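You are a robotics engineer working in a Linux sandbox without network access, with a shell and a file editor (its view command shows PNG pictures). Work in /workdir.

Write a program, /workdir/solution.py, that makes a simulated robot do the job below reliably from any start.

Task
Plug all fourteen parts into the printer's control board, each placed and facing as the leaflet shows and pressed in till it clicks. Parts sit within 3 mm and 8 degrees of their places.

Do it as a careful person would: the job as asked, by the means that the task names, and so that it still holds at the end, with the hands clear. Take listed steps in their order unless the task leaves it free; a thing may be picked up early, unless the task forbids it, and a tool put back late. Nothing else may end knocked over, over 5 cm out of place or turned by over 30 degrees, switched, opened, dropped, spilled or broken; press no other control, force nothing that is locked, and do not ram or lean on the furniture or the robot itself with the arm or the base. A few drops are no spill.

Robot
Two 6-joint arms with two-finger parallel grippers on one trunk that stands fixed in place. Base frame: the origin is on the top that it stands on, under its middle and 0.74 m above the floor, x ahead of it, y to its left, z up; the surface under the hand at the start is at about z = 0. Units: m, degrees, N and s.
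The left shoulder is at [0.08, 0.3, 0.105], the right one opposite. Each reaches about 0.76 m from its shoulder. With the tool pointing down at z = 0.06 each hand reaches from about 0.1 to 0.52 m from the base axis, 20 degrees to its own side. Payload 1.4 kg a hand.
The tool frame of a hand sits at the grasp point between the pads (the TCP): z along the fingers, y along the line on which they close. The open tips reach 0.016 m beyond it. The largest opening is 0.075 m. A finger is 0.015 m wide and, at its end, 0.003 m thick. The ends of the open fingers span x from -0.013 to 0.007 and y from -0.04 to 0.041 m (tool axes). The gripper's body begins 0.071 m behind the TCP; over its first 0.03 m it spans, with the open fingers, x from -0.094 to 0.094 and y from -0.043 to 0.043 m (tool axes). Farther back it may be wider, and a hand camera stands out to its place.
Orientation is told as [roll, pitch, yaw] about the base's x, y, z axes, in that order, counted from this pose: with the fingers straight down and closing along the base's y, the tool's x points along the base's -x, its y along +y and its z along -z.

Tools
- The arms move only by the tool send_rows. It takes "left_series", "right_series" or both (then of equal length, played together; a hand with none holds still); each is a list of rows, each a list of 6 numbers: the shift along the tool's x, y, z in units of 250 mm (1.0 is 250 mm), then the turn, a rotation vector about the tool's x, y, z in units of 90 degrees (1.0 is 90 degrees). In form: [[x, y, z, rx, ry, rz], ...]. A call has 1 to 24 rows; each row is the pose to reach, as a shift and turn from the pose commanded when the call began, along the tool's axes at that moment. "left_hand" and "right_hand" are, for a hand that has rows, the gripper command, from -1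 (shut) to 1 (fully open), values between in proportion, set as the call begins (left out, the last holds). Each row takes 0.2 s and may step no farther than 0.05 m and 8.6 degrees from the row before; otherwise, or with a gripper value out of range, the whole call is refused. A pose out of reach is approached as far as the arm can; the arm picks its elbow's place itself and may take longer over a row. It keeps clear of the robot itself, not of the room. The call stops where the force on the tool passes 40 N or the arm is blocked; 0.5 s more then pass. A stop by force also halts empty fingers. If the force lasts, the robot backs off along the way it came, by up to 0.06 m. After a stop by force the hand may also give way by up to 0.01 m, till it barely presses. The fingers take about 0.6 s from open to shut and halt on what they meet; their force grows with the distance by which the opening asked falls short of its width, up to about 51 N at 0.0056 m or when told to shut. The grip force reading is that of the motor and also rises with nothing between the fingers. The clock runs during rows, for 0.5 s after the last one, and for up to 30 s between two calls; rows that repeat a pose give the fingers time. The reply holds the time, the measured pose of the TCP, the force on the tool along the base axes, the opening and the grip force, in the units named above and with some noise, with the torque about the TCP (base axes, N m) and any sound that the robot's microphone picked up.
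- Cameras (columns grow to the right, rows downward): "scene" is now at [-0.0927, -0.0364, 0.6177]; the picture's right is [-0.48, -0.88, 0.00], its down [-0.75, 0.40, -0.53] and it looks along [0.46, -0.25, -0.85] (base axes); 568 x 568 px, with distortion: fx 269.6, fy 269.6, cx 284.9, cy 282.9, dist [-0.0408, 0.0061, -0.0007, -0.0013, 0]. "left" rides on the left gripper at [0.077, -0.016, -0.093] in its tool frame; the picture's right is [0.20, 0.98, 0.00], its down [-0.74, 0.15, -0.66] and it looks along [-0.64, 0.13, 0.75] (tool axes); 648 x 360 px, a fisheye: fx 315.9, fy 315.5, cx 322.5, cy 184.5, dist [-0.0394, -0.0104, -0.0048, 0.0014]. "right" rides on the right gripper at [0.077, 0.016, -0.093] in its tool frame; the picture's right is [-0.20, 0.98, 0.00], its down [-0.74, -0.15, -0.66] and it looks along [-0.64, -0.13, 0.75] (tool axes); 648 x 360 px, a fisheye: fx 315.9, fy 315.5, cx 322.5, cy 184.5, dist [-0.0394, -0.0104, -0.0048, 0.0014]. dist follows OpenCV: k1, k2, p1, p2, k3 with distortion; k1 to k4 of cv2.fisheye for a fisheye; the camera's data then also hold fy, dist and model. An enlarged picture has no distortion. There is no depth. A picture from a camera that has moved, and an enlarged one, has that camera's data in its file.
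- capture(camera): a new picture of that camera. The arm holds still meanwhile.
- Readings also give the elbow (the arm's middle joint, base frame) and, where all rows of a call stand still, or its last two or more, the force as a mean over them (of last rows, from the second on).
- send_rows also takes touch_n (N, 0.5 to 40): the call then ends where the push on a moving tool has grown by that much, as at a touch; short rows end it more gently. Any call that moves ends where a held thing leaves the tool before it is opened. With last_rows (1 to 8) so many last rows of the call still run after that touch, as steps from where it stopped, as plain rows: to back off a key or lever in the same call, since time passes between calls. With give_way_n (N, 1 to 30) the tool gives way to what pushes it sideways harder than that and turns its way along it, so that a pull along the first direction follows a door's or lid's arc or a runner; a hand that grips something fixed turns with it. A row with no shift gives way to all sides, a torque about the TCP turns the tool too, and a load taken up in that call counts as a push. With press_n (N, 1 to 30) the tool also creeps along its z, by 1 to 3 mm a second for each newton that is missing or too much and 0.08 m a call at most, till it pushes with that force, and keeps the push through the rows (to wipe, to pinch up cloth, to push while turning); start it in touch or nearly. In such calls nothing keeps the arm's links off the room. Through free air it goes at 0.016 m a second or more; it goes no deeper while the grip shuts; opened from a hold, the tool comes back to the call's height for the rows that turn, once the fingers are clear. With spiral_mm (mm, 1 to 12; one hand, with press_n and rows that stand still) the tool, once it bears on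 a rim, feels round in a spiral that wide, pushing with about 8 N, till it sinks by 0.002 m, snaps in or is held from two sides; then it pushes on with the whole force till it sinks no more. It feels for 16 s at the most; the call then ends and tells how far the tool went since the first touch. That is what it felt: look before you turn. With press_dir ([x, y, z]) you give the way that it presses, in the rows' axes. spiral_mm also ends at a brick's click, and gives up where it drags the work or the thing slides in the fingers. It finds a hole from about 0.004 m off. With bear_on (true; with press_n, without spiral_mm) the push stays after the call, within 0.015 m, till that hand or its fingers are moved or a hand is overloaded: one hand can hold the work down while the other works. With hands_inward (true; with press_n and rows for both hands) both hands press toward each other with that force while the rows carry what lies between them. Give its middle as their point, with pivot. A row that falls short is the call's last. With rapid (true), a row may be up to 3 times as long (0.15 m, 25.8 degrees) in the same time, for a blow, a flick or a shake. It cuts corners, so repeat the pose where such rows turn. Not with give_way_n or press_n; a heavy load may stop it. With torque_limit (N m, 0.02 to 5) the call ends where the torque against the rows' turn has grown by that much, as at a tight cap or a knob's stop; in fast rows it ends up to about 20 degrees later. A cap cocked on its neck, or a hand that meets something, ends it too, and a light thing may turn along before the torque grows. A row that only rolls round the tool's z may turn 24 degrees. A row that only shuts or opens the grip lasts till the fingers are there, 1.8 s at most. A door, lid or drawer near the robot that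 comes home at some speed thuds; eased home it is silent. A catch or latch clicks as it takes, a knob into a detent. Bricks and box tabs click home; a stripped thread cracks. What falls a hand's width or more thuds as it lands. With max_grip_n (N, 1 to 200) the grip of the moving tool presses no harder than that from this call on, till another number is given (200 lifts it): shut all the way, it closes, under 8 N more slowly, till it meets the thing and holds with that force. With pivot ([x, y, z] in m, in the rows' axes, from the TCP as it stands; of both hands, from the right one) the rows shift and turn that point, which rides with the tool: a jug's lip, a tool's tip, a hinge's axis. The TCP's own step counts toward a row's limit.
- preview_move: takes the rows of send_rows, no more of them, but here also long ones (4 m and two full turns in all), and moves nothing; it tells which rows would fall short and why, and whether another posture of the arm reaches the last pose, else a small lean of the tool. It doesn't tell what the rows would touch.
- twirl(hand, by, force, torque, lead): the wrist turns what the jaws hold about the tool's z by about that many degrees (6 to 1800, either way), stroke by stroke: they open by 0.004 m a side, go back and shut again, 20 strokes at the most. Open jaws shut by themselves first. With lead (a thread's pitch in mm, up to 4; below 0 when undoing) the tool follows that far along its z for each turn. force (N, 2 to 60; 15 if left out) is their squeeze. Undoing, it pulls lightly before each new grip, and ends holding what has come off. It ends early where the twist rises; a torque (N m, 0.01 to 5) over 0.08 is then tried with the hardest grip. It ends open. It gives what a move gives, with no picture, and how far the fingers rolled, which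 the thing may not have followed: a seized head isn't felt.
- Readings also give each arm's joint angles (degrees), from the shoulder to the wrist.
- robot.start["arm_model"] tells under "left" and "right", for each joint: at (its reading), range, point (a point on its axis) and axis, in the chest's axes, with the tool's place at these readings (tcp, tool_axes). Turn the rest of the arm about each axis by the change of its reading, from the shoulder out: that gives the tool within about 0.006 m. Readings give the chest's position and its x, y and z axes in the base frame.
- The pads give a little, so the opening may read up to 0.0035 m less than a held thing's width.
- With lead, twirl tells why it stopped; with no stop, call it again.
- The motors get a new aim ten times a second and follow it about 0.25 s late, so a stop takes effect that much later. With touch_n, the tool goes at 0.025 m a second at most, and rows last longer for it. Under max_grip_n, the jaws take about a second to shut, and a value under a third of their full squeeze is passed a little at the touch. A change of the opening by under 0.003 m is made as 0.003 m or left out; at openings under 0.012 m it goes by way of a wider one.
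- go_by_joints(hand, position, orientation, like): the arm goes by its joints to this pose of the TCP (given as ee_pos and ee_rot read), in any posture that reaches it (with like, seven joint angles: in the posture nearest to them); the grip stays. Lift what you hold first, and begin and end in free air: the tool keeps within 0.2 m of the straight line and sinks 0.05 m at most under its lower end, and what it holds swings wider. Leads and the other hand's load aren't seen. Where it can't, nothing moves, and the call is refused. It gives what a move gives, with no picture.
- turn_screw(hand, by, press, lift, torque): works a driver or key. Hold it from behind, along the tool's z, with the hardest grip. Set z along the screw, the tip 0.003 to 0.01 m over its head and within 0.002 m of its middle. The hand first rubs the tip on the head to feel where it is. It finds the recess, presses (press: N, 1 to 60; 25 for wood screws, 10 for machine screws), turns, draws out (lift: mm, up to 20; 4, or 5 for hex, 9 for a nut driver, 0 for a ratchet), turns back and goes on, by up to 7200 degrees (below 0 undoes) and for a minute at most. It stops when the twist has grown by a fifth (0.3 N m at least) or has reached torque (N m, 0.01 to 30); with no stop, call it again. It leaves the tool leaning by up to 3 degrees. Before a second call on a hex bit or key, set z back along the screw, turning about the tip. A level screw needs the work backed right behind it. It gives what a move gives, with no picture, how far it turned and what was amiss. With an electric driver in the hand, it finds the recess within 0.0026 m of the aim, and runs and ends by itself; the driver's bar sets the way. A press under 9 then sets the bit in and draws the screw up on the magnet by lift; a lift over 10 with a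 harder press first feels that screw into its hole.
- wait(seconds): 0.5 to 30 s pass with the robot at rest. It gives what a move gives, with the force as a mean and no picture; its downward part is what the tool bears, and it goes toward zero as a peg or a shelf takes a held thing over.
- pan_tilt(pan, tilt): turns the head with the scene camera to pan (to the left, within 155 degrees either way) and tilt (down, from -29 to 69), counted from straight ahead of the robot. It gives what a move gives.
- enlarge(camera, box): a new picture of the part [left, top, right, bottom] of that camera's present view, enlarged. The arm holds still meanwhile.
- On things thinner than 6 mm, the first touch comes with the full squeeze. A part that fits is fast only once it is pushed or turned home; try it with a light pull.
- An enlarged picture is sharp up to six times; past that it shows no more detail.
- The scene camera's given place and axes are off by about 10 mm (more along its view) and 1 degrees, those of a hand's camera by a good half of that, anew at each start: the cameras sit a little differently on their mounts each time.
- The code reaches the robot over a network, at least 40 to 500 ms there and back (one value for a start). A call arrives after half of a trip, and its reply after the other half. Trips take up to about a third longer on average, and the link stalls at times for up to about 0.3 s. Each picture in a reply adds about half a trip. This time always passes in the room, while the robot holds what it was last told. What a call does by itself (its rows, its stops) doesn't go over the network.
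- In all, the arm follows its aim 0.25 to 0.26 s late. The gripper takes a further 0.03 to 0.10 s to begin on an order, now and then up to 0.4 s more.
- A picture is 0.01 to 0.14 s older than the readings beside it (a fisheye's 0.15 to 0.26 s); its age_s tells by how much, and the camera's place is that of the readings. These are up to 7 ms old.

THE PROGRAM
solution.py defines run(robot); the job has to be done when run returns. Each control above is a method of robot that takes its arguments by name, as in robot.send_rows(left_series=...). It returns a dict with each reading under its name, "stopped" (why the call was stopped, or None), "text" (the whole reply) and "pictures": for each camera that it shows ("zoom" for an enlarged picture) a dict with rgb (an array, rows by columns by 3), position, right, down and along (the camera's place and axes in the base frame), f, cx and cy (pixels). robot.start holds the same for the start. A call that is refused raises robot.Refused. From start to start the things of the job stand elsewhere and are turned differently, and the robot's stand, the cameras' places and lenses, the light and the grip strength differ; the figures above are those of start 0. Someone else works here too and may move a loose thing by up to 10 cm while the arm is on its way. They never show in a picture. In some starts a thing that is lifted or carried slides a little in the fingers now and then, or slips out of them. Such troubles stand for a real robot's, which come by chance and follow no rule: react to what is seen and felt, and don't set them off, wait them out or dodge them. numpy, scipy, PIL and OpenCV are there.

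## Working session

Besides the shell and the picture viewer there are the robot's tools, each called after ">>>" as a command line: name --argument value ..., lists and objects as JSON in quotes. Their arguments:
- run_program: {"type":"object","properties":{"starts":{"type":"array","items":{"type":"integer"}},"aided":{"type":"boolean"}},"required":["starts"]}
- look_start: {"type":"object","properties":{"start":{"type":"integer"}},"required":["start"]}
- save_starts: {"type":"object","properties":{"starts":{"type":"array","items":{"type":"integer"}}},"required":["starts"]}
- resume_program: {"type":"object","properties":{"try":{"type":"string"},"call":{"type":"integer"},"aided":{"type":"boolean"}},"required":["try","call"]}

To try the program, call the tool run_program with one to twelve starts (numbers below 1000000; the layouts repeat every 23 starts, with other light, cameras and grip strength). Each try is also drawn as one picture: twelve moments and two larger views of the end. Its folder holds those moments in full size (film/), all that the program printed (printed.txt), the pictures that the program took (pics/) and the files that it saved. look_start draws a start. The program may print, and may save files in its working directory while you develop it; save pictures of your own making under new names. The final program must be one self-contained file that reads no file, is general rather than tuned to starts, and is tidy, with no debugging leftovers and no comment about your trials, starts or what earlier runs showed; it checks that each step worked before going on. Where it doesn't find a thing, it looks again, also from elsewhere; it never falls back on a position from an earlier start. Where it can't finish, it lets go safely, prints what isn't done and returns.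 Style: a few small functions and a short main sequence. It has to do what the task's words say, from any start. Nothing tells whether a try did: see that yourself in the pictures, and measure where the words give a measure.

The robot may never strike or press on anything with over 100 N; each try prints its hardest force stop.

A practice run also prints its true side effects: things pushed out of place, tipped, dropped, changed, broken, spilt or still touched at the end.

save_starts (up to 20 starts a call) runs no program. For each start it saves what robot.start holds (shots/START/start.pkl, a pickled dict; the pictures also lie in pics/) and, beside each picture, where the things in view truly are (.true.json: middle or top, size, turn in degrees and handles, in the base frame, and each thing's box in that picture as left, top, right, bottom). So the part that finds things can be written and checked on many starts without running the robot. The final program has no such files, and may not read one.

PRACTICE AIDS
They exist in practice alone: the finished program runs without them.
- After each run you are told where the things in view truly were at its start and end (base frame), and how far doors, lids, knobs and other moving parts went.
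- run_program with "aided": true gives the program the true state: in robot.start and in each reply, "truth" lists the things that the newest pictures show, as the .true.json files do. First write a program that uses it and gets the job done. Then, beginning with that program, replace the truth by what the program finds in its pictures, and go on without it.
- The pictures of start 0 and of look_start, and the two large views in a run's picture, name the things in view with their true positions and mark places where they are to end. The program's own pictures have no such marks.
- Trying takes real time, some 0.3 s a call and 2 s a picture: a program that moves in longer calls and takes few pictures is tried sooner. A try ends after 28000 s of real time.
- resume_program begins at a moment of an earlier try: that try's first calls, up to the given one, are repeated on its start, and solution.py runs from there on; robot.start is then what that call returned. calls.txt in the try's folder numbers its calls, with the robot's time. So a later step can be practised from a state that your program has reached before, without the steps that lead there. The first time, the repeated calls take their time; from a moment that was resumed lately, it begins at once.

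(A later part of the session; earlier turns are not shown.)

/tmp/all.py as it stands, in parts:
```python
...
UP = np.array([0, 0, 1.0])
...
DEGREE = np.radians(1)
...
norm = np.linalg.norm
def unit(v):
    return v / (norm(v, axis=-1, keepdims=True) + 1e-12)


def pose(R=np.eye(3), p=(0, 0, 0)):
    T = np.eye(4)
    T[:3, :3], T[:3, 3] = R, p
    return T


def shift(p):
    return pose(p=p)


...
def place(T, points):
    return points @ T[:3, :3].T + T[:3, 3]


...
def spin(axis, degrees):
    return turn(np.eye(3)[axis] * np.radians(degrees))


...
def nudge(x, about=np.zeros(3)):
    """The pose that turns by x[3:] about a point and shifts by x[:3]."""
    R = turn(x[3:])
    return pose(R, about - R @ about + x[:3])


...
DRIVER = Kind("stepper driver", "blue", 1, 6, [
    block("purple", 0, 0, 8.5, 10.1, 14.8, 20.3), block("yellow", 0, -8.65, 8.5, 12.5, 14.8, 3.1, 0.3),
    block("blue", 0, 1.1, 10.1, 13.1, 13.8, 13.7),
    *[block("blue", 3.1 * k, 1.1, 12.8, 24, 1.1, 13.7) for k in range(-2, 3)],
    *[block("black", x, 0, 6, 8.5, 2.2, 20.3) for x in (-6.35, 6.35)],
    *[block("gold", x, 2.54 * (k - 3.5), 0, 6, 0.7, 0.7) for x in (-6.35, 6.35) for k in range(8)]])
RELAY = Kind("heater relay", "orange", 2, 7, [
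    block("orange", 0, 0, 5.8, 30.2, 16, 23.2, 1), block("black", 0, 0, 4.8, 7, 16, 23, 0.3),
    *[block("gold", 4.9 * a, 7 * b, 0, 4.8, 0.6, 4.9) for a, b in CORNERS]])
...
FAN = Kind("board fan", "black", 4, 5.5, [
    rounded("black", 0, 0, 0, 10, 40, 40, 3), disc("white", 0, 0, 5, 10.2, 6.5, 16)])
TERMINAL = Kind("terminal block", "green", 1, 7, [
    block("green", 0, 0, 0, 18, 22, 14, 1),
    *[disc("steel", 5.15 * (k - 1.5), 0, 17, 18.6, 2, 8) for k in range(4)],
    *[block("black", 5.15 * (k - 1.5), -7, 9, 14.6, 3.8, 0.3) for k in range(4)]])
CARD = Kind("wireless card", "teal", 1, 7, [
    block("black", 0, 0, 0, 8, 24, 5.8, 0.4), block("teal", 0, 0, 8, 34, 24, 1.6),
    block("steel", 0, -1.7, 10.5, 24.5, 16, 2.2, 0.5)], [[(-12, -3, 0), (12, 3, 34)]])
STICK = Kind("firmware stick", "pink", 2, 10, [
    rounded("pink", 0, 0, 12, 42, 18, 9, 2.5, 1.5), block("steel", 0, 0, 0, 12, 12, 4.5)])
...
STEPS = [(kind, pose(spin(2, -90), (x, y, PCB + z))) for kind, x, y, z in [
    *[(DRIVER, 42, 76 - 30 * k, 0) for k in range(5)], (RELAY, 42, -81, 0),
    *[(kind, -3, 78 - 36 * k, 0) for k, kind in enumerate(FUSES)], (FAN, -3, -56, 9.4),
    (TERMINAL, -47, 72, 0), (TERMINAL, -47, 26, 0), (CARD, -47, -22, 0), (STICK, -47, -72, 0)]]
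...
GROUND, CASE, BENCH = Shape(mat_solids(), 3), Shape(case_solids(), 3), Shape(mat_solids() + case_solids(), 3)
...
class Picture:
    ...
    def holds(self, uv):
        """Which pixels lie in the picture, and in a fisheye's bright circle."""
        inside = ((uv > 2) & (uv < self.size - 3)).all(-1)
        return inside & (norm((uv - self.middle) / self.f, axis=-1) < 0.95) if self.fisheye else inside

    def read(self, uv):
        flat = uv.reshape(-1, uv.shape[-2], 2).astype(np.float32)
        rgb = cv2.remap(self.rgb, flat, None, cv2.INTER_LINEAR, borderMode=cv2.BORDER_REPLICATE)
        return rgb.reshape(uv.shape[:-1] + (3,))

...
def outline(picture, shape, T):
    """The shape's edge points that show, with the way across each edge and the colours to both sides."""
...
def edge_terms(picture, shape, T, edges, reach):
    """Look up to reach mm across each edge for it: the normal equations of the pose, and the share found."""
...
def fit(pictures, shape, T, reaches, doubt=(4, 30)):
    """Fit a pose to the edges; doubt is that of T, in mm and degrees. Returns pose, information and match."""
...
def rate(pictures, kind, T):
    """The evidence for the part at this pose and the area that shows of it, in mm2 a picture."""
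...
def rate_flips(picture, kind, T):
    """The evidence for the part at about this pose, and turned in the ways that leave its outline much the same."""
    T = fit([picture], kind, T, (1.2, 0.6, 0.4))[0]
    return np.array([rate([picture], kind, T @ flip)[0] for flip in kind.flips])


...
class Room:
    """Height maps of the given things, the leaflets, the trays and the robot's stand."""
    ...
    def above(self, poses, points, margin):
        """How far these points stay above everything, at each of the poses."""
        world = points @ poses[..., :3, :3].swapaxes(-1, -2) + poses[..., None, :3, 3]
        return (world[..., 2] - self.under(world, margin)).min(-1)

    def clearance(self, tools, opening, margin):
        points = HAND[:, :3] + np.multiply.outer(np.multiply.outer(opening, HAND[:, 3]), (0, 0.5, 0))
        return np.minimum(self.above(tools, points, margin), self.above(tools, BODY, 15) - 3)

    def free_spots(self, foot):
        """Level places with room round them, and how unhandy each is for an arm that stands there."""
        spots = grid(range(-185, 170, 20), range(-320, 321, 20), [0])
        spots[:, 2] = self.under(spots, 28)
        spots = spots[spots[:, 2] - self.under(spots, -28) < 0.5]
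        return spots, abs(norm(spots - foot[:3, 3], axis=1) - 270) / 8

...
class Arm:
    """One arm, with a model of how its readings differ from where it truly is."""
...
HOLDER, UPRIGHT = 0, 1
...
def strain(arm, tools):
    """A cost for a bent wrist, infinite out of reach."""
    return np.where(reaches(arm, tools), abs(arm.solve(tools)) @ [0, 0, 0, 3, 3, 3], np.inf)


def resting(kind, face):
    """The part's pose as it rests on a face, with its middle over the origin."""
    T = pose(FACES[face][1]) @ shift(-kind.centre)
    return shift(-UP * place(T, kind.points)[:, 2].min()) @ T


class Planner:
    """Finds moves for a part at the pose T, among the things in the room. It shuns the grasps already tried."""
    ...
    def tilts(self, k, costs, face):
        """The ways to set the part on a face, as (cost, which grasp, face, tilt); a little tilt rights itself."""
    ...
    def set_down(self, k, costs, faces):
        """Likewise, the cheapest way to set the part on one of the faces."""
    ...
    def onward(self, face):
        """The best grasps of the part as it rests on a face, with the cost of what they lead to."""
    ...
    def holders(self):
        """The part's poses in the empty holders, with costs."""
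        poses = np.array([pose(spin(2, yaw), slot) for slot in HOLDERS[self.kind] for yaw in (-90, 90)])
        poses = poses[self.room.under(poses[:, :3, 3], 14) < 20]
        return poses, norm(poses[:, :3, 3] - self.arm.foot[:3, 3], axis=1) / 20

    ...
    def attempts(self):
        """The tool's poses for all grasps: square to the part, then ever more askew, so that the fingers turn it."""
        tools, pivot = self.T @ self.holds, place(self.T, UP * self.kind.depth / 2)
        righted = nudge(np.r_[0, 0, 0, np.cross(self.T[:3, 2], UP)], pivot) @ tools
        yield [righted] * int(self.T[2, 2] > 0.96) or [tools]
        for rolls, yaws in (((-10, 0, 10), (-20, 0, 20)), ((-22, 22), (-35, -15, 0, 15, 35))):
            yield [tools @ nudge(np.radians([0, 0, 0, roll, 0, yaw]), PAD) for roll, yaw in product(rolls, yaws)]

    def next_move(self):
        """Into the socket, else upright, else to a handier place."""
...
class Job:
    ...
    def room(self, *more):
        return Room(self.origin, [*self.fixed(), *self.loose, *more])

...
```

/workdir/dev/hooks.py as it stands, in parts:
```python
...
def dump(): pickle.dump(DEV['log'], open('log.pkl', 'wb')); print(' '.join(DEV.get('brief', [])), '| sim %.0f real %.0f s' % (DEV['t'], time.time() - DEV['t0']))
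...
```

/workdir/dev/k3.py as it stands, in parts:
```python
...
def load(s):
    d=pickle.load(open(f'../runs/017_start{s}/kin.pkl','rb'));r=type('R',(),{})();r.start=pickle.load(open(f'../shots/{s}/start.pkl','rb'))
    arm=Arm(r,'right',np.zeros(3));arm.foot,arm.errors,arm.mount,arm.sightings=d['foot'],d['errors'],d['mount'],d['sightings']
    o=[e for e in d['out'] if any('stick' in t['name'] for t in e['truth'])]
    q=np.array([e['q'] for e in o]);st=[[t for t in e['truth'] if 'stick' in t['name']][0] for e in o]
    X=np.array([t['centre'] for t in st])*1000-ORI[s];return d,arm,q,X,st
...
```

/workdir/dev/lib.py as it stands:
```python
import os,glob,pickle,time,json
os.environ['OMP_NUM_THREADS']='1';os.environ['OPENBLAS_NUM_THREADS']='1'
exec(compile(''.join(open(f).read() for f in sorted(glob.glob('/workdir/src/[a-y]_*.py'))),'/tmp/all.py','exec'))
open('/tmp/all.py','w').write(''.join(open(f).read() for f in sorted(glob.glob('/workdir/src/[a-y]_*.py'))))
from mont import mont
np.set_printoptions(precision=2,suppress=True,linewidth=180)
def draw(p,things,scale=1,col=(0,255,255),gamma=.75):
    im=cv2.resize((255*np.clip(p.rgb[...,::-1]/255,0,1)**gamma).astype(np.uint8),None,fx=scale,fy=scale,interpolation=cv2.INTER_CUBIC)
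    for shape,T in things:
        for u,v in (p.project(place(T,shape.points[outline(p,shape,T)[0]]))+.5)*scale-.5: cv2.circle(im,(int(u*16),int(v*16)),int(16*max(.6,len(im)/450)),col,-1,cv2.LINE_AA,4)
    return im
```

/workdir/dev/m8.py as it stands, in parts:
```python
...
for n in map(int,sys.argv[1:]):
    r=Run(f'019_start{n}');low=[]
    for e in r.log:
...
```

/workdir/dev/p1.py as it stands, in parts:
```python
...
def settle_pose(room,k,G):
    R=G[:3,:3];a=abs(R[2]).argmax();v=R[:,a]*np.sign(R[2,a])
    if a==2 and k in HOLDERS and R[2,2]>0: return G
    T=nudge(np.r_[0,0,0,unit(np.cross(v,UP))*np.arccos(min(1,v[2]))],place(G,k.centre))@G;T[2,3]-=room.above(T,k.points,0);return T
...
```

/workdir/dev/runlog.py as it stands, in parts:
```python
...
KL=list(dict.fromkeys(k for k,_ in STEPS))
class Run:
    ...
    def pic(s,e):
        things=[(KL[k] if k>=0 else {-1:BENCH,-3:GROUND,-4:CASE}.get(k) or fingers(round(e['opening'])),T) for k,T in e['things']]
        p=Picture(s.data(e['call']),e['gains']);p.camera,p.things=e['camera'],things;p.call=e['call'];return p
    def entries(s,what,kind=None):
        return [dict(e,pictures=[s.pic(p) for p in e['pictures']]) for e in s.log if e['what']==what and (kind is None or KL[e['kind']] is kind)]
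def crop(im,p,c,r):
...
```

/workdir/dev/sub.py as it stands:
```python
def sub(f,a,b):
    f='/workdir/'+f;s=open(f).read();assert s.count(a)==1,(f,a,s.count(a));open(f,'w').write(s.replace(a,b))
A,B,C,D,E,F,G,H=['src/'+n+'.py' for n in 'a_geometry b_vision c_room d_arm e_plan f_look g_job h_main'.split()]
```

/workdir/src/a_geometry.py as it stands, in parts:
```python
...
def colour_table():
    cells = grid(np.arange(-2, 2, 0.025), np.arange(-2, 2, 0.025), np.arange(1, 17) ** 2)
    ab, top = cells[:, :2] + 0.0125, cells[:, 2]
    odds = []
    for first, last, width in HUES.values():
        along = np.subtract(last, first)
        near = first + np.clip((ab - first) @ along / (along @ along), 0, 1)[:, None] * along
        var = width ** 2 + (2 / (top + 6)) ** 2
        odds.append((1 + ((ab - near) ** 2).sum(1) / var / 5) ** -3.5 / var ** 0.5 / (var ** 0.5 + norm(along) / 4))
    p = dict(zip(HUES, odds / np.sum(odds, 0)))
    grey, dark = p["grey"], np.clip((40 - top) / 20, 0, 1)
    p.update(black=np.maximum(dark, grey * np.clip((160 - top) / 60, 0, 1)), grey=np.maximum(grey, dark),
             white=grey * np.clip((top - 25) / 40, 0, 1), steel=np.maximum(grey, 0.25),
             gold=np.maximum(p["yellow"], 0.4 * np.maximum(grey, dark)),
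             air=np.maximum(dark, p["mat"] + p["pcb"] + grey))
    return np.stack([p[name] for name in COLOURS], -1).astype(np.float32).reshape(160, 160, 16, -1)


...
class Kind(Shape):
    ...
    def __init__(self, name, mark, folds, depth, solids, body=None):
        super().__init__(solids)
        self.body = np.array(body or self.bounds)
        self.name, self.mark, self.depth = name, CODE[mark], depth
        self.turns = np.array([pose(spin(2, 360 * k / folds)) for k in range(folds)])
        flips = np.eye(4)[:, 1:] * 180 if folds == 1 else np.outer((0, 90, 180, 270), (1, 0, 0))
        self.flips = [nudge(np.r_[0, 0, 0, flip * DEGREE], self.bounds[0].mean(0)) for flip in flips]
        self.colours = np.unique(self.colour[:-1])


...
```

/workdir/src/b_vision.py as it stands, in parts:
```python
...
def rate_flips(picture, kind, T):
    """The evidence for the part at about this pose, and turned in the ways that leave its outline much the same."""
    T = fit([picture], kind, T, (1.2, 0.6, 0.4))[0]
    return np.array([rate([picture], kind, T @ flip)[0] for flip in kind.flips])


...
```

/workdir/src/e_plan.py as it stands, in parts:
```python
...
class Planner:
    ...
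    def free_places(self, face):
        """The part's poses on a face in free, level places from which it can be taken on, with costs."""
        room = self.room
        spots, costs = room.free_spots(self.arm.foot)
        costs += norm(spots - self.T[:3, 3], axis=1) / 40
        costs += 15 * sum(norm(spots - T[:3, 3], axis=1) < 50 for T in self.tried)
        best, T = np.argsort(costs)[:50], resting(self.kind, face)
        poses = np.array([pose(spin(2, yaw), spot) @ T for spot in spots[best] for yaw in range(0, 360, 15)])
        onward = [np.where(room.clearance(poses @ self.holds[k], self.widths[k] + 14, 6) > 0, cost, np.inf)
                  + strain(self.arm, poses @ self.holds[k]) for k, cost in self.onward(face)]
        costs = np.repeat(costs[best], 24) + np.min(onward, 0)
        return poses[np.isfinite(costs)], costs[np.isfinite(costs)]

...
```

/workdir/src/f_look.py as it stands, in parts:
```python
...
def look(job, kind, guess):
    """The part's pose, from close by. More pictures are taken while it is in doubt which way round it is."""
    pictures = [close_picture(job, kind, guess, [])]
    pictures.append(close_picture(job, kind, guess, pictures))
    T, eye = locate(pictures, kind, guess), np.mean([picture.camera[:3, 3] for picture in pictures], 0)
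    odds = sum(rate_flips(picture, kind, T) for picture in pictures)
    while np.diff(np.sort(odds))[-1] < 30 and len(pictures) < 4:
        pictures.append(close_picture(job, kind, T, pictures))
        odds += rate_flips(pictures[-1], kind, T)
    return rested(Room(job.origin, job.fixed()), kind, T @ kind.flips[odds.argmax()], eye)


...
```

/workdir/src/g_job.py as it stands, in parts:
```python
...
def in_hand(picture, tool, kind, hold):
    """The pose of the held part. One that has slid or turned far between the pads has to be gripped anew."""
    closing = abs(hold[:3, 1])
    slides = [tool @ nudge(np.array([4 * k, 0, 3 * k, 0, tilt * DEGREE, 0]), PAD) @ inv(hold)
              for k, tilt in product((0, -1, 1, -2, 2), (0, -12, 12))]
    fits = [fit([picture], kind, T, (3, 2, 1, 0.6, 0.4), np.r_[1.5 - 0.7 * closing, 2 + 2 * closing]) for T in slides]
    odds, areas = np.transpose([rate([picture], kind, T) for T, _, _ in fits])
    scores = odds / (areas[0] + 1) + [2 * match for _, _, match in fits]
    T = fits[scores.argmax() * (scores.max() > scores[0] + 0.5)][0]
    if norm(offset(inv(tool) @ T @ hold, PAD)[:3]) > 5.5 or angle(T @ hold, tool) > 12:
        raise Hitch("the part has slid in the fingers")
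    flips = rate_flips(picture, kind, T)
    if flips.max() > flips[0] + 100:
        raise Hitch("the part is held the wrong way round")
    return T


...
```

View /tmp/a.png

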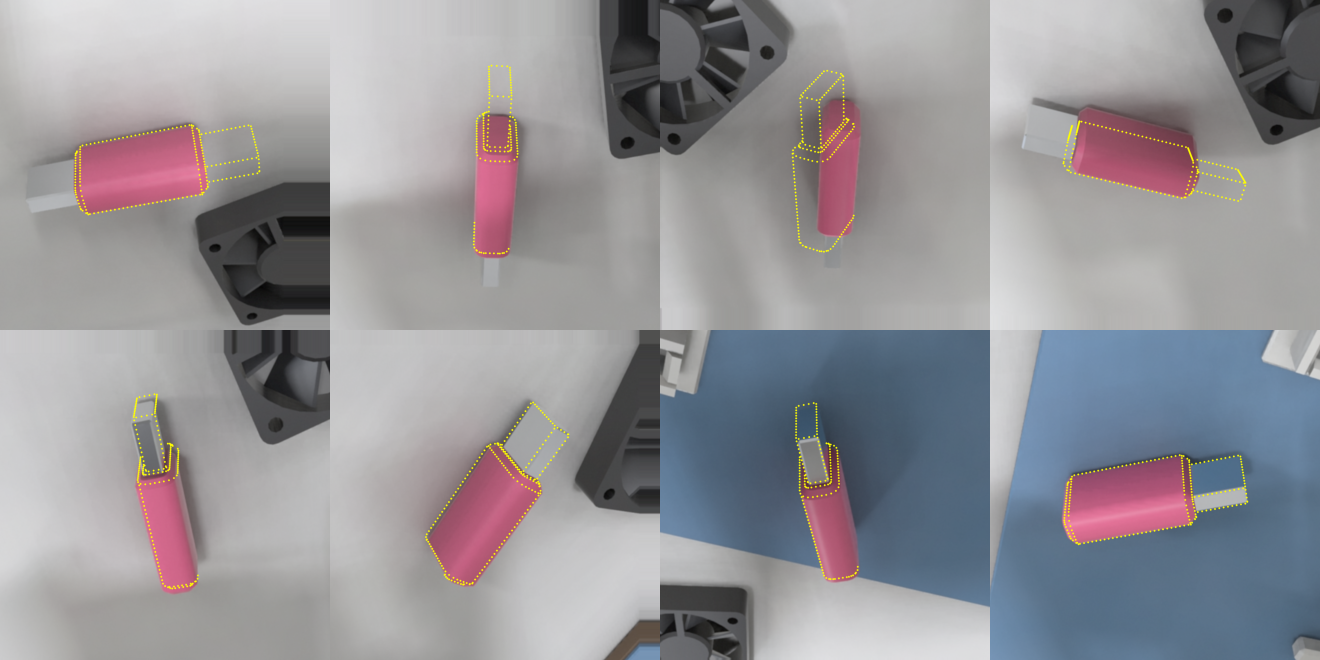

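```bash
cd /workdir/dev && cat > m9.py <<'E'
from runlog import *
import sys
out=[]
for n in map(int,sys.argv[1:]):
    r=Run(f'019_start{n}')
    for e in r.log:
        if e['what']!='look': continue
        K=KL[e['kind']];ps=[r.pic(p) for p in e['pictures']]
        o,a=rate(ps,K,e['T'])
        if o<max(60,a/4): continue
        rows=[]
        for p in ps:
            T=fit([p],K,e['T'],(1.2,.6,.4))[0]
            rows.append([(*rate([p],K,T@f),edge_terms(p,K,T@f,outline(p,K,T@f),.6)[2]) for f in K.flips])
        out.append((n,ps[0].call,K.name,np.array(rows)))
pickle.dump(out,open(f'/tmp/fl{sys.argv[1]}.pkl','wb'))
E
python3 m9.py 0 2 4 & python3 m9.py 5 7 9; wait; python3 - <<'E'
import pickle,numpy as np
np.set_printoptions(precision=2,suppress=True,linewidth=180)
D=pickle.load(open('/tmp/fl0.pkl','rb'))+pickle.load(open('/tmp/fl5.pkl','rb'))
from collections import defaultdict
for w in (0,500,1000,2000):
    L=defaultdict(list)
    for n,c,k,r in D:
        s=(r[...,0]+w*r[...,2]).sum(0);L[k.split()[-1]].append((round(s[0]-s[1:].max()),f'{n}/{c}'))
    print('w',w)
    for k,v in L.items(): v.sort();print('   ',k,'med',v[len(v)//2][0],' '.join(f'{a}({b})' for a,b in v[:6]))
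E
```

```text
w 0
    driver med 688 454(0/186) 468(0/297) 469(5/120) 471(5/104) 471(5/296) 483(9/264)
    relay med 748 49(7/432) 226(5/416) 282(0/432) 314(7/492) 368(4/395) 376(9/377)
    fuse med 445 -53(5/460) 170(7/754) 174(4/540) 175(2/599) 181(4/468) 191(2/668)
    fan med 698 -3000(7/885) -1655(7/894) 217(7/768) 218(7/758) 463(2/672) 494(4/618)
    block med 100 35(9/668) 46(0/1274) 47(0/1076) 48(5/911) 54(0/1319) 55(4/717)
    card med 361 244(7/1045) 314(0/1386) 322(5/1124) 342(9/767) 354(0/1409) 355(5/1247)
    stick med 457 -119(7/1129) 36(7/1162) 46(7/1145) 111(7/1178) 184(0/1459) 240(4/837)
w 500
    driver med 854 476(0/186) 513(5/120) 522(7/122) 532(9/264) 539(5/296) 550(5/104)
    relay med 1157 180(7/432) 584(5/416) 659(4/395) 678(0/432) 756(7/492) 758(2/458)
    fuse med 778 34(5/460) 351(9/616) 374(7/754) 388(7/589) 412(4/540) 420(4/468)
    fan med 630 -2915(7/885) -1612(7/894) 190(7/768) 207(7/758) 364(2/672) 383(4/618)
    block med 156 -20(4/713) -2(7/933) 0(5/991) 28(0/1339) 28(9/739) 59(5/1012)
    card med 425 302(5/1247) 321(9/767) 338(7/1068) 350(0/1409) 354(5/1124) 398(2/855)
    stick med 615 -209(7/1129) 43(7/1145) 138(7/1162) 214(7/1178) 297(4/837) 305(0/1459)
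w 1000
    driver med 1026 498(0/186) 556(7/122) 557(5/120) 580(9/264) 589(7/212) 607(5/296)
    relay med 1504 310(7/432) 942(5/416) 949(4/395) 1074(0/432) 1115(2/458) 1140(9/377)
    fuse med 1091 121(5/460) 509(9/616) 565(7/589) 577(7/754) 616(4/614) 624(5/545)
    fan med 559 -2830(7/885) -1570(7/894) 164(7/768) 196(7/758) 265(2/672) 271(4/618)
    block med 229 -106(4/713) -74(5/991) -64(7/933) -20(9/739) -6(0/1339) 38(5/1012)
    card med 462 250(5/1247) 300(9/767) 316(7/1068) 347(0/1409) 386(5/1124) 435(2/855)
    stick med 821 -300(7/1129) 39(7/1145) 239(7/1162) 316(7/1178) 355(4/837) 405(9/853)
w 2000
    driver med 1370 542(0/186) 623(7/122) 645(5/120) 667(7/212) 678(9/264) 744(5/296)
    relay med 2270 572(7/432) 1531(4/395) 1658(5/416) 1830(2/458) 1866(0/432) 1893(7/474)
    fuse med 1712 285(5/460) 824(9/616) 919(7/589) 984(7/754) 990(4/614) 1031(5/545)
    fan med 339 -2660(7/885) -1485(7/894) 49(4/618) 66(2/672) 111(7/768) 173(7/758)
    block med 348 -278(4/713) -223(5/991) -187(7/933) -115(9/739) -74(0/1339) -7(2/718)
    card med 514 145(5/1247) 258(9/767) 274(7/1068) 339(0/1409) 450(5/1124) 482(5/1222)
    stick med 1187 -481(7/1129) 32(7/1145) 442(7/1162) 469(4/837) 522(7/1178) 542(9/853)
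```

```bash
cd /workdir/dev && sed -i 's/,.6)\[2\]) for f in K.flips/,.6)[2],len(outline(p,K,T@f)[0])) for f in K.flips/' m9.py && (python3 m9.py 0 2 4 & python3 m9.py 5 7 9; wait); python3 - <<'E'
import pickle,numpy as np
D=pickle.load(open('/tmp/fl0.pkl','rb'))+pickle.load(open('/tmp/fl5.pkl','rb'))
from collections import defaultdict
for w,b in ((2,.2),(2,.3),(4,.25),(2,.4)):
    L=defaultdict(list)
    for n,c,k,r in D:
        s=(r[...,0]+w*(r[...,2]-b)*r[...,3]).sum(0);L[k.split()[-1]].append((round(s[0]-s[1:].max()),f'{n}/{c}'))
    print('w',w,b)
    for k,v in L.items():
        v.sort()
        if k not in('driver','card'): print('   ',k,'med',v[len(v)//2][0],' '.join(f'{a}({b})' for a,b in v[:5]))
E
```

```text
w 2 0.2
    relay med 1255 173(7/432) 635(5/416) 742(4/395) 806(0/432) 810(7/492)
    fuse med 804 40(5/460) 311(9/616) 320(7/754) 339(5/545) 344(7/589)
    fan med 700 -2906(7/885) -1619(7/894) 190(7/768) 207(7/758) 451(2/672)
    block med 201 38(7/933) 51(0/1339) 55(4/713) 59(9/668) 72(7/949)
    stick med 557 -176(7/1129) 38(7/1145) 123(7/1162) 198(7/1178) 269(0/1459)
w 2 0.3
    relay med 1282 194(7/432) 663(5/416) 761(4/395) 826(0/432) 834(7/492)
    fuse med 800 32(5/460) 329(9/616) 342(7/754) 359(7/589) 366(5/545)
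    fan med 680 -2902(7/885) -1611(7/894) 170(7/768) 188(7/758) 430(2/672)
    block med 176 11(4/713) 20(7/933) 24(0/1339) 60(2/718) 64(5/991)
    stick med 560 -180(7/1129) 35(7/1145) 119(7/1162) 196(7/1178) 274(0/1459)
w 4 0.25
    relay med 1742 317(7/432) 1072(5/416) 1134(4/395) 1251(2/458) 1280(7/401)
    fuse med 1127 89(5/460) 447(9/616) 488(5/545) 492(7/754) 493(7/589)
    fan med 676 -2808(7/885) -1575(7/894) 143(7/768) 177(7/758) 418(2/672)
    block med 281 -1(7/933) 0(4/713) 13(0/1339) 52(2/718) 87(7/949)
    stick med 653 -237(7/1129) 27(7/1145) 206(7/1162) 283(7/1178) 359(0/1459)
w 2 0.4
    relay med 1248 214(7/432) 692(5/416) 780(4/395) 846(0/432) 857(7/492)
    fuse med 795 13(5/460) 348(9/616) 364(7/754) 374(7/589) 392(5/545)
    fan med 659 -2898(7/885) -1602(7/894) 149(7/768) 168(7/758) 409(2/672)
    block med 164 -33(4/713) -3(0/1339) 2(7/933) 22(5/991) 28(2/718)
    stick med 572 -184(7/1129) 32(7/1145) 115(7/1162) 193(7/1178) 278(0/1459)
```

```bash
cd /workdir/dev && python3 - <<'E'
from sub import *
sub(B,'''    return np.array([rate([picture], kind, T @ flip)[0] for flip in kind.flips])
''','''    odds = []
    for flipped in T @ kind.flips:
        edges = outline(picture, kind, flipped)
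        match = edge_terms(picture, kind, flipped, edges, 0.6)[2]
        odds.append(rate([picture], kind, flipped)[0] + 2 * (match - 0.2) * len(edges[0]))
    return np.array(odds)
''')
sub(A,"self.flips = [nudge(np.r_[0, 0, 0, flip * DEGREE], self.bounds[0].mean(0)) for flip in flips]","self.flips = np.array([nudge(np.r_[0, 0, 0, flip * DEGREE], self.bounds[0].mean(0)) for flip in flips])")
sub(F,"np.diff(np.sort(odds))[-1] < 30","np.diff(np.sort(odds))[-1] < 70")
E
cat > m10.py <<'E'
from runlog import *
import sys
from collections import defaultdict
L=defaultdict(list)
for n in (0,2,4,5,7,9):
    r=Run(f'019_start{n}')
    for e in r.log:
        if e['what']!='hand': continue
        p=r.pic(e['pictures'][0]);K=KL[e['kind']];f=rate_flips(p,K,e['T']);L[K.name.split()[-1]].append((round(f[0]-f[1:].max()),f'{n}/{p.call}'))
for k,v in L.items(): v.sort();print('   ',k,'med',v[len(v)//2][0],' '.join(f'{a}({b})' for a,b in v[:6]))
E
python3 m10.py & timeout 500 python3 p1.py 0 1 2 3 4 5 6 7 8 9 10 11 12 13 14 15 16 17 18 19 2>&1 | cut -c1-220; wait
```

```text
    driver med 478 52(2/285) 53(2/262) 88(2/275) 91(7/151) 414(4/246) 428(2/149)
    relay med 209 -779(7/443) 145(0/416) 147(4/378) 169(7/412) 209(5/401) 255(2/439)
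    fuse med 211 14(4/449) 25(9/528) 37(4/521) 49(0/1636) 51(4/596) 57(0/1563)
    fan med 188 39(4/629) 47(2/683) 132(0/1057) 188(5/845) 231(5/856) 352(9/631)
    block med 5 -1(7/979) 2(0/1303) 2(2/814) 4(4/701) 4(5/1042) 5(5/957)
    card med -6 -60(4/791) -21(5/1107) -19(5/1136) -15(5/1091) -12(5/1072) -9(9/755)
    stick med 347 19(7/1191) 74(9/881) 79(9/903) 127(9/813) 169(4/867) 216(9/922)
0 29 
1 13 
2 12 
3 14 
4 12 
5 14 
6 12 
7 13 
8 11 
9 12 
10 13 
11 14 
12 14 
13 13 
14 13 
15 14 
16 15 
17 15 
18 13 
19 13 
```

```bash
cd /workdir/dev && python3 - <<'E'
from sub import *
sub(G,"flips[0] + 100","flips[0] + 150")
E
(V=-v python3 p1.py 0 1 3 15 16 | cut -c1-700) & cat > p5.py <<'E'
from p1 import *
import base64,zlib
KL=list(dict.fromkeys(k for k,_ in STEPS))
def chain(arm,room,k,T,seat):
    txt='';tried=[]
    for n in range(8):
        t0=time.time()
        try: m=Planner(arm,room,k,T,seat,tried).next_move()
        except Hitch: txt+=' NONE';break
        lean=lambda X:round(np.degrees(np.arccos(min(1,-X[2,2]))))
        txt+=' %s%s%s%d/%d'%('P' if m.plugs else 'U' if m.goal[2,2]>.8 else 'L','i'*m.goes_in,'xyz'[abs(m.hold[:3,1]).argmax()],lean(m.tool),lean(m.goal@m.hold))+('' if m.plugs else 't%d'%round(np.degrees(np.arccos(abs(m.goal[2,:3]).max()))))+'(%.0fs)'%(time.time()-t0)
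        if m.plugs: break
        T=settle_pose(room,k,m.goal) if not m.goes_in else m.goal
        if not m.goes_in and abs(m.goal[2,2])>.8:
            R=m.goal[:3,:3];v=R[:,2]*np.sign(R[2,2]);T=nudge(np.r_[0,0,0,unit(np.cross(v,UP))*np.arccos(min(1,v[2]))],place(m.goal,k.centre))@m.goal;T[2,3]-=room.above(T,k.points,0)
    return txt
if __name__=='__main__':
    d,_=pickle.loads(zlib.decompress(base64.b85decode(open('../runs/019_start0/s434.state').read())))
    arm=Arm.__new__(Arm);vars(arm).update(d['arm']);o=d['origin']
    loose=[(KL[k],T) for k,T in d['loose']];seated=[(KL[k],d['case']@T) for k,T in d['seated']]
    fixed=[(GROUND,np.eye(4)),(CASE,d['case'])]+seated
    for k,seat in STEPS[6:9]:
        i=[i for i,p in enumerate(loose) if p[0] is k][0];T=loose[i][1];room=Room(o,fixed+loose[:i]+loose[i+1:])
        print(k.name,T[:3,3],chain(arm,room,k,T,d['case']@seat),flush=True)
    rest=[p for p in loose if p[0] in (TERMINAL,CARD,STICK)];room=Room(o,fixed+rest)
    for k,faces in ((FAN,(6,2,4)),(STICK,(2,4)),(CARD,(2,3,4)),(TERMINAL,(2,3,4,6)),(DRIVER,(6,2,3,4)),(RELAY,(6,))):
        seat=[s for kk,s in STEPS if kk is k][-1];rm=Room(o,fixed[:2]+[p for p in rest if p[0] is not k])
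        for f in faces:
            T=pose(spin(2,37),(-70,-230,8))@resting(k,f);print(k.name,f,chain(arm,rm,k,T,d['case']@seat),flush=True)
E
python3 p5.py; wait
```

```text
red fuse [109.11 141.73  10.63]  Lx4/0t0(2s) Lx0/0t0(1s) Lx0/0t0(1s) Lx0/0t0(1s) Lx0/0t0(1s) Lx0/0t0(1s) Lx0/0t0(1s) Lx0/0t0(1s)
blue fuse [-82.15 309.07  12.6 ]  Lz17/25t5(2s) Lx0/0t0(1s) Uix40/40t10(0s) Pix0/0(0s)
yellow fuse [  86.23 -118.31   12.96]  Piy39/10(2s)
board fan 6  Ly40/45t5(4s) Uy40/45t5(1s) Pix0/0(0s)
board fan 2  Ux45/40t5(1s) Piy0/0(0s)
board fan 4  Uy40/45t5(1s) Piy0/0(0s)
firmware stick 2  Uix40/45t5(2s) Pix0/0(0s)
firmware stick 4  Uiy40/45t5(0s) Pix0/0(0s)
wireless card 2  Uix45/40t5(2s) Piy0/0(0s)
wireless card 3  Lx0/0t0(0s) Uix40/45t5(0s) Piy0/0(0s)
wireless card 4  Uiy45/35t10(0s) Piy0/0(0s)
terminal block 2  Ux45/40t5(2s) Piy0/0(0s)
terminal block 3  Lx5/5t0(1s) Ux40/45t5(0s) Piy0/0(0s)
terminal block 4  Uy40/45t5(1s) Piy0/0(0s)
terminal block 6  Lx45/40t5(1s) Ux40/40t10(0s) Piy0/0(0s)
stepper driver 6  Lx45/40t5(2s) Ux40/45t5(1s) Pix0/0(0s)
stepper driver 2  Ux45/40t5(0s) Pix0/0(0s)
stepper driver 3  Lx0/0t0(1s) Ux40/45t5(1s) Pix0/0(0s)
stepper driver 4  Uy40/45t5(0s) Pix0/0(0s)
heater relay 6  Lx45/40t5(3s) Ux40/45t5(1s) Pix0/0(1s)
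0 30 step@419 Uy35/45t10 Px0/0z12|step@331 Uy45/40t5 Px0/0z12|step@247 Ly12/25t0 Uy40/45t5 Px0/0z12|step@190 Ly0/0t0 Uy40/45t5 Px0/0z12|step@382 Ly10/10t0 Uy40/45t5 Px0/0z12|heat@329 Ly5/5t0 Uy40/45t5 Px0/0z12|red@329 Ux35/45t10 Px0/0z12|blue@285 Lx0/0t0 Ux40/45t5 Px0/0z12|yell@335 Lx0/0t0 Ux40/45t5 Py0/0z12|boar@369 Px0/0z-2|term@190 Lx5/5t0 Ux40/40t10 Py0/0z12|term@225 Lx5/5t0 Ux40/40t10 Py0/0z12|wire@302 Py0/0z12|firm@267 Px0/0z15
1 13 step@354 Uy45/40t5 Px0/0z12|step@304 Lz16/5t0 Uy40/45t5 Px0/0z12|step@236 Uy45/40t5 Px0/0z12|step@245 Ly0/0t0 Uy40/45t5 Px0/0z12|step@254 Uy34/35t5 Px0/0z12|heat@351 Uy40/45t5 Px0/0z12|red@393 Lx0/0t0 Ux40/45t5 Py0/0z12|blue@384 Ux40/40t10 Px0/0z12|yell@347 Ux40/40t10 Px0/0z12|boar@369 Px0/0z-2|term@82 Lz30/15t0 Ux40/45t5 Py0/0z12|term@264 Lx5/5t0 Ux40/45t5 Py0/0z12|wire@302 Py0/0z12|firm@267 Px0/0z15
3 15 step@478 Uy45/40t5 Px0/0z12|step@545 Ly35/30t5 Uy40/45t5 Px0/0z12|step@392 Ly0/0t0 Uy40/45t5 Px0/0z12|step@477 Ly0/0t0 Uy40/45t5 Px0/0z12|step@336 Ly0/0t0 Uy40/45t5 Px0/0z12|heat@297 Ly5/5t0 Uy40/45t5 Px0/0z13|red@373 Lx0/0t0 Ux40/45t5 Py0/0z12|blue@494 Lz15/15t0 Ux40/45t5 Py0/0z12|yell@361 Lx0/0t0 Ux40/40t10 Py0/0z12|boar@233 Px0/0z-2|term@117 Lz0/0t0 Ux40/45t5 Py0/0z12|term@104 Lx28/15t0 Ux40/45t5 Py0/0z12|wire@208 Py0/0z12|firm@154 Py0/0z15
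15 16 step@392 Uy34/35t5 Px0/0z12|step@276 Uy40/45t5 Px0/0z12|step@367 Ly5/5t0 Uy40/40t10 Px0/0z12|step@297 Ly0/0t0 Uy40/45t5 Px0/0z12|step@404 Ly0/0t0 Uy40/45t5 Px0/0z12|heat@398 Ly5/5t0 Uy40/45t5 Px0/0z12|red@360 Lz0/0t0 Ux40/40t10 Px0/0z12|blue@361 Lx11/10t0 Ux40/45t5 Px0/0z12|yell@263 Lz10/10t0 Ux40/40t10 Px0/0z12|boar@369 Px0/0z-2|term@162 Ly35/45t10 Uy40/45t5 Py0/0z12|term@93 Lz28/25t0 Ux40/40t10 Py0/0z12|wire@302 Py0/0z12|firm@267 Px0/0z15
16 14 step@600 Uy35/35t0 Px0/0z12|step@549 Ly21/10t5 Uy40/45t5 Px0/0z12|step@507 Ly10/0t0 Uy40/45t5 Px0/0z12|step@374 Ly0/0t0 Uy40/45t5 Px0/0z12|step@393 Ly0/0t0 Uy45/40t5 Px0/0z12|heat@437 Ly5/5t0 Uy45/40t5 Px0/0z13|red@447 Lx0/0t0 Ux40/45t5 Py0/0z12|blue@544 Lx24/40t10 Ux40/45t5 Py0/0z12|yell@467 Lx5/0t5 Ux40/45t5 Py0/0z12|boar@300 Px0/0z-2|term@303 Lx0/0t0 Ux40/40t10 Px0/0z12|term@156 Lz0/0t0 Ux40/45t5 Py0/0z12|wire@267 Py0/0z12|firm@214 Px0/0z15
```

```bash
cd /workdir/dev && cat > p6.py <<'E'
from p5 import *
d,_=pickle.loads(zlib.decompress(base64.b85decode(open('../runs/019_start0/s434.state').read())))
arm=Arm.__new__(Arm);vars(arm).update(d['arm']);o=d['origin']
loose=[(KL[k],T) for k,T in d['loose']];seated=[(KL[k],d['case']@T) for k,T in d['seated']]
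for k,T in loose: print(k.name,place(T,k.centre))
fixed=[(GROUND,np.eye(4)),(CASE,d['case'])]+seated
k,seat=STEPS[6];i=[i for i,p in enumerate(loose) if p[0] is k][0];T=loose[i][1];room=Room(o,fixed+loose[:i]+loose[i+1:])
for n in range(3):
    P=Planner(arm,room,k,T,d['case']@seat,[])
    kk, costs, tools, openings = map(np.concatenate, zip(*map(P.picks, next(P.attempts()))))
    print('picks',len(kk),'holders',P.holders()[0][:,:3,3].tolist())
    for f in range(7):
        opts=list(P.tilts(kk,costs+150,f));r=P.set_down(kk,costs+150,[f]);print(' face',f,len(opts),round(min([o_[0] for o_ in opts],default=-1)),'->',round(min(r[0],9999)),None if r[2] is None else r[2][:3,3],'onward',[round(c) for _,c in P.onward(f)] if f else '')
    m=P.next_move();T=settle_pose(room,k,m.goal);print(T)
E
python3 p6.py
```

```text
red fuse [118.17 144.4   10.74]
yellow fuse [  91.15 -113.17   19.18]
wireless card [  10.  -170.    26.9]
terminal block [-124.54  217.14   12.43]
terminal block [-121.59  262.98   13.64]
firmware stick [ -45.  -170.    30.9]
blue fuse [-78.12 317.27  15.02]
board fan [  10.  -255.    20.1]
picks 367 holders [[15.0, 170.0, 9.9], [15.0, 170.0, 9.9], [15.0, 220.0, 9.9], [15.0, 220.0, 9.9], [15.0, 270.0, 9.9], [15.0, 270.0, 9.9]]
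 face 0 0 -1 -> 9999 None onward 
 face 1 0 -1 -> 9999 None onward [20, 23, 26, 22]
 face 2 1682 366 -> 366 [-29.73 288.18  10.75] onward [156, 433, 440, 454]
 face 3 0 -1 -> 9999 None onward [156, 433, 440, 453]
 face 4 3 573 -> 9999 None onward [143, 417, 435, 439]
 face 5 9 565 -> 578 [-18.32 266.68  17.75] onward [143, 418, 435, 439]
 face 6 0 -1 -> 9999 None onward [837, 837, 837, 837]
[[ -0.87   0.     0.5  -29.73]
 [ -0.5   -0.    -0.87 288.18]
 [  0.    -1.     0.    10.75]
 [  0.     0.     0.     1.  ]]
picks 398 holders [[15.0, 170.0, 9.9], [15.0, 170.0, 9.9], [15.0, 220.0, 9.9], [15.0, 220.0, 9.9], [15.0, 270.0, 9.9], [15.0, 270.0, 9.9]]
 face 0 3 217 -> 9999 None onward 
 face 1 2 354 -> 9999 None onward [21, 24, 25, 22]
 face 2 1568 361 -> 361 [-29.73 288.18  10.75] onward [156, 433, 440, 454]
 face 3 0 -1 -> 9999 None onward [156, 433, 440, 453]
 face 4 0 -1 -> 9999 None onward [143, 417, 435, 439]
 face 5 0 -1 -> 9999 None onward [143, 418, 435, 439]
 face 6 0 -1 -> 9999 None onward [837, 837, 837, 837]
[[ -0.87   0.     0.5  -29.73]
 [ -0.5   -0.    -0.87 288.18]
 [  0.    -1.     0.    10.75]
 [  0.     0.     0.     1.  ]]
picks 398 holders [[15.0, 170.0, 9.9], [15.0, 170.0, 9.9], [15.0, 220.0, 9.9], [15.0, 220.0, 9.9], [15.0, 270.0, 9.9], [15.0, 270.0, 9.9]]
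 face 0 3 217 -> 9999 None onward 
 face 1 2 354 -> 9999 None onward [21, 24, 25, 22]
 face 2 1568 361 -> 361 [-29.73 288.18  10.75] onward [156, 433, 440, 454]
 face 3 0 -1 -> 9999 None onward [156, 433, 440, 453]
 face 4 0 -1 -> 9999 None onward [143, 417, 435, 439]
 face 5 0 -1 -> 9999 None onward [143, 418, 435, 439]
 face 6 0 -1 -> 9999 None onward [837, 837, 837, 837]
[[ -0.87   0.     0.5  -29.73]
 [ -0.5   -0.    -0.87 288.18]
 [  0.    -1.     0.    10.75]
 [  0.     0.     0.     1.  ]]
```

```bash
cd /workdir/dev && cat >> p6.py <<'E'
spots,costs=room.free_spots(arm.foot);print(len(spots),'foot',arm.foot[:3,3]);costs+=norm(spots-T[:3,3],axis=1)/40;order=np.argsort(costs)
R0=resting(k,2);poses=np.array([pose(spin(2,y),s)@R0 for s in spots[order] for y in range(0,360,15)])
for g,c in P.onward(2):
    tl=poses@P.holds[g];st=np.isfinite(strain(arm,tl));cl=room.clearance(tl,P.widths[g]+14,6)>0
    ok=np.nonzero(st&cl)[0];print(round(c),'lean',np.degrees(np.arccos(-tl[0,2,2])).round(),'xz',tl[0,2,0].round(2),st.sum(),cl.sum(),len(ok),'ranks',np.unique(ok//24)[:12],spots[order][np.unique(ok//24)[:3]].tolist())
print([ (round(r[0]),r[2][:3,3]) for r in [P.set_down(np.array([g]),np.array([0.]),[UPRIGHT]) for g,c in list(P.onward(2))[:1]]])
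E
python3 p6.py | tail -7
```

```text
 [  0.     0.     0.     1.  ]]
150 foot [-187.85   61.75    0.  ]
156 lean 40.0 xz 0.64 1359 169 41 ranks [ 64  73  77  81  91  98 105 113 117 123 127] [[-65.0, -220.0, 8.0], [-45.0, -220.0, 8.0], [135.0, 280.0, 8.0]]
433 lean 40.0 xz -0.64 1785 1294 457 ranks [ 0  1  2  3  4  5  7  8  9 11 12 13] [[-25.0, 280.0, 8.0], [-45.0, 280.0, 8.0], [-25.0, 260.0, 8.0]]
440 lean 35.0 xz 0.57 1542 828 303 ranks [ 4 16 18 20 29 36 39 40 43 44 48 49] [[-45.0, 260.0, 8.0], [115.0, 100.0, 8.0], [115.0, 80.0, 8.0]]
454 lean 35.0 xz -0.57 1865 1853 881 ranks [ 0  1  2  3  4  5  6  7  8  9 10 11] [[-25.0, 280.0, 8.0], [-45.0, 280.0, 8.0], [-25.0, 260.0, 8.0]]
[(165, array([-24.78, 279.78,   8.03]))]
```

```bash
cd /workdir/dev && python3 - <<'E'
from sub import *
sub(E,'''        best, T = np.argsort(costs)[:50], resting(self.kind, face)
        poses = np.array([pose(spin(2, yaw), spot) @ T for spot in spots[best] for yaw in range(0, 360, 15)])
''','''        turned = np.array([pose(spin(2, yaw)) for yaw in range(0, 360, 15)]) @ resting(self.kind, face)
        poses = np.vstack([shift(spot) @ turned for spot in spots])
''')
sub(E,"costs = np.repeat(costs[best], 24) + np.min(onward, 0)","costs = np.repeat(costs, len(turned)) + np.min(onward, 0)")
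E
python3 p5.py | head -4 & V=-v python3 p1.py 3 16 | cut -c1-700; wait
```

```text
red fuse [109.11 141.73  10.63]  Lx4/0t0(3s) Uix40/40t10(0s) Pix0/0(0s)
blue fuse [-82.15 309.07  12.6 ]  Lz17/25t5(2s) Uix40/40t10(0s) Pix0/0(0s)
yellow fuse [  86.23 -118.31   12.96]  Piy39/10(2s)
board fan 6  Ly40/45t5(5s) Uy40/45t5(1s) Pix0/0(0s)
3 38 step@478 Uy45/40t5 Px0/0z12|step@545 Ly35/30t5 Uy40/45t5 Px0/0z12|step@392 Ly0/0t0 Uy40/45t5 Px0/0z12|step@477 Ly0/0t0 Uy40/45t5 Px0/0z12|step@336 Ly0/0t0 Uy40/45t5 Px0/0z12|heat@297 Ly5/5t0 Uy40/45t5 Px0/0z13|red@373 Lx0/0t0 Ux40/45t5 Py0/0z12|blue@494 Lz15/15t0 Ux40/45t5 Py0/0z12|yell@361 Lx0/0t0 Ux40/40t10 Py0/0z12|boar@233 Px0/0z-2|term@117 Lz0/0t0 Ux40/45t5 Py0/0z12|term@104 Lx28/15t0 Ux40/45t5 Py0/0z12|wire@208 Py0/0z12|firm@154 Py0/0z15
16 22 step@600 Uy35/35t0 Px0/0z12|step@549 Ly21/10t5 Uy40/45t5 Px0/0z12|step@507 Ly10/0t0 Uy40/45t5 Px0/0z12|step@374 Ly0/0t0 Uy40/45t5 Px0/0z12|step@393 Ly0/0t0 Uy45/40t5 Px0/0z12|heat@437 Ly5/5t0 Uy45/40t5 Px0/0z13|red@447 Lx0/0t0 Ux40/45t5 Py0/0z12|blue@544 Lx24/40t10 Ux40/45t5 Py0/0z12|yell@467 Lx5/0t5 Ux40/45t5 Py0/0z12|boar@300 Px0/0z-2|term@303 Lx0/0t0 Ux40/40t10 Px0/0z12|term@156 Lz0/0t0 Ux40/45t5 Py0/0z12|wire@267 Py0/0z12|firm@214 Px0/0z15Traceback (most recent call last):
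  File "/workdir/dev/p5.py", line 29, in <module>
    T=pose(spin(2,37),(-70,-230,8))@resting(k,f);print(k.name,f,chain(arm,rm,k,T,d['case']@seat),flush=True)
                                                 ~~~~~^^^^^^^^^^^^^^^^^^^^^^^^^^^^^^^^^^^^^^^^^^^^^^^^^^^^^^
BrokenPipeError: [Errno 32] Broken pipe
Exception ignored on flushing sys.stdout:
BrokenPipeError: [Errno 32] Broken pipe
```

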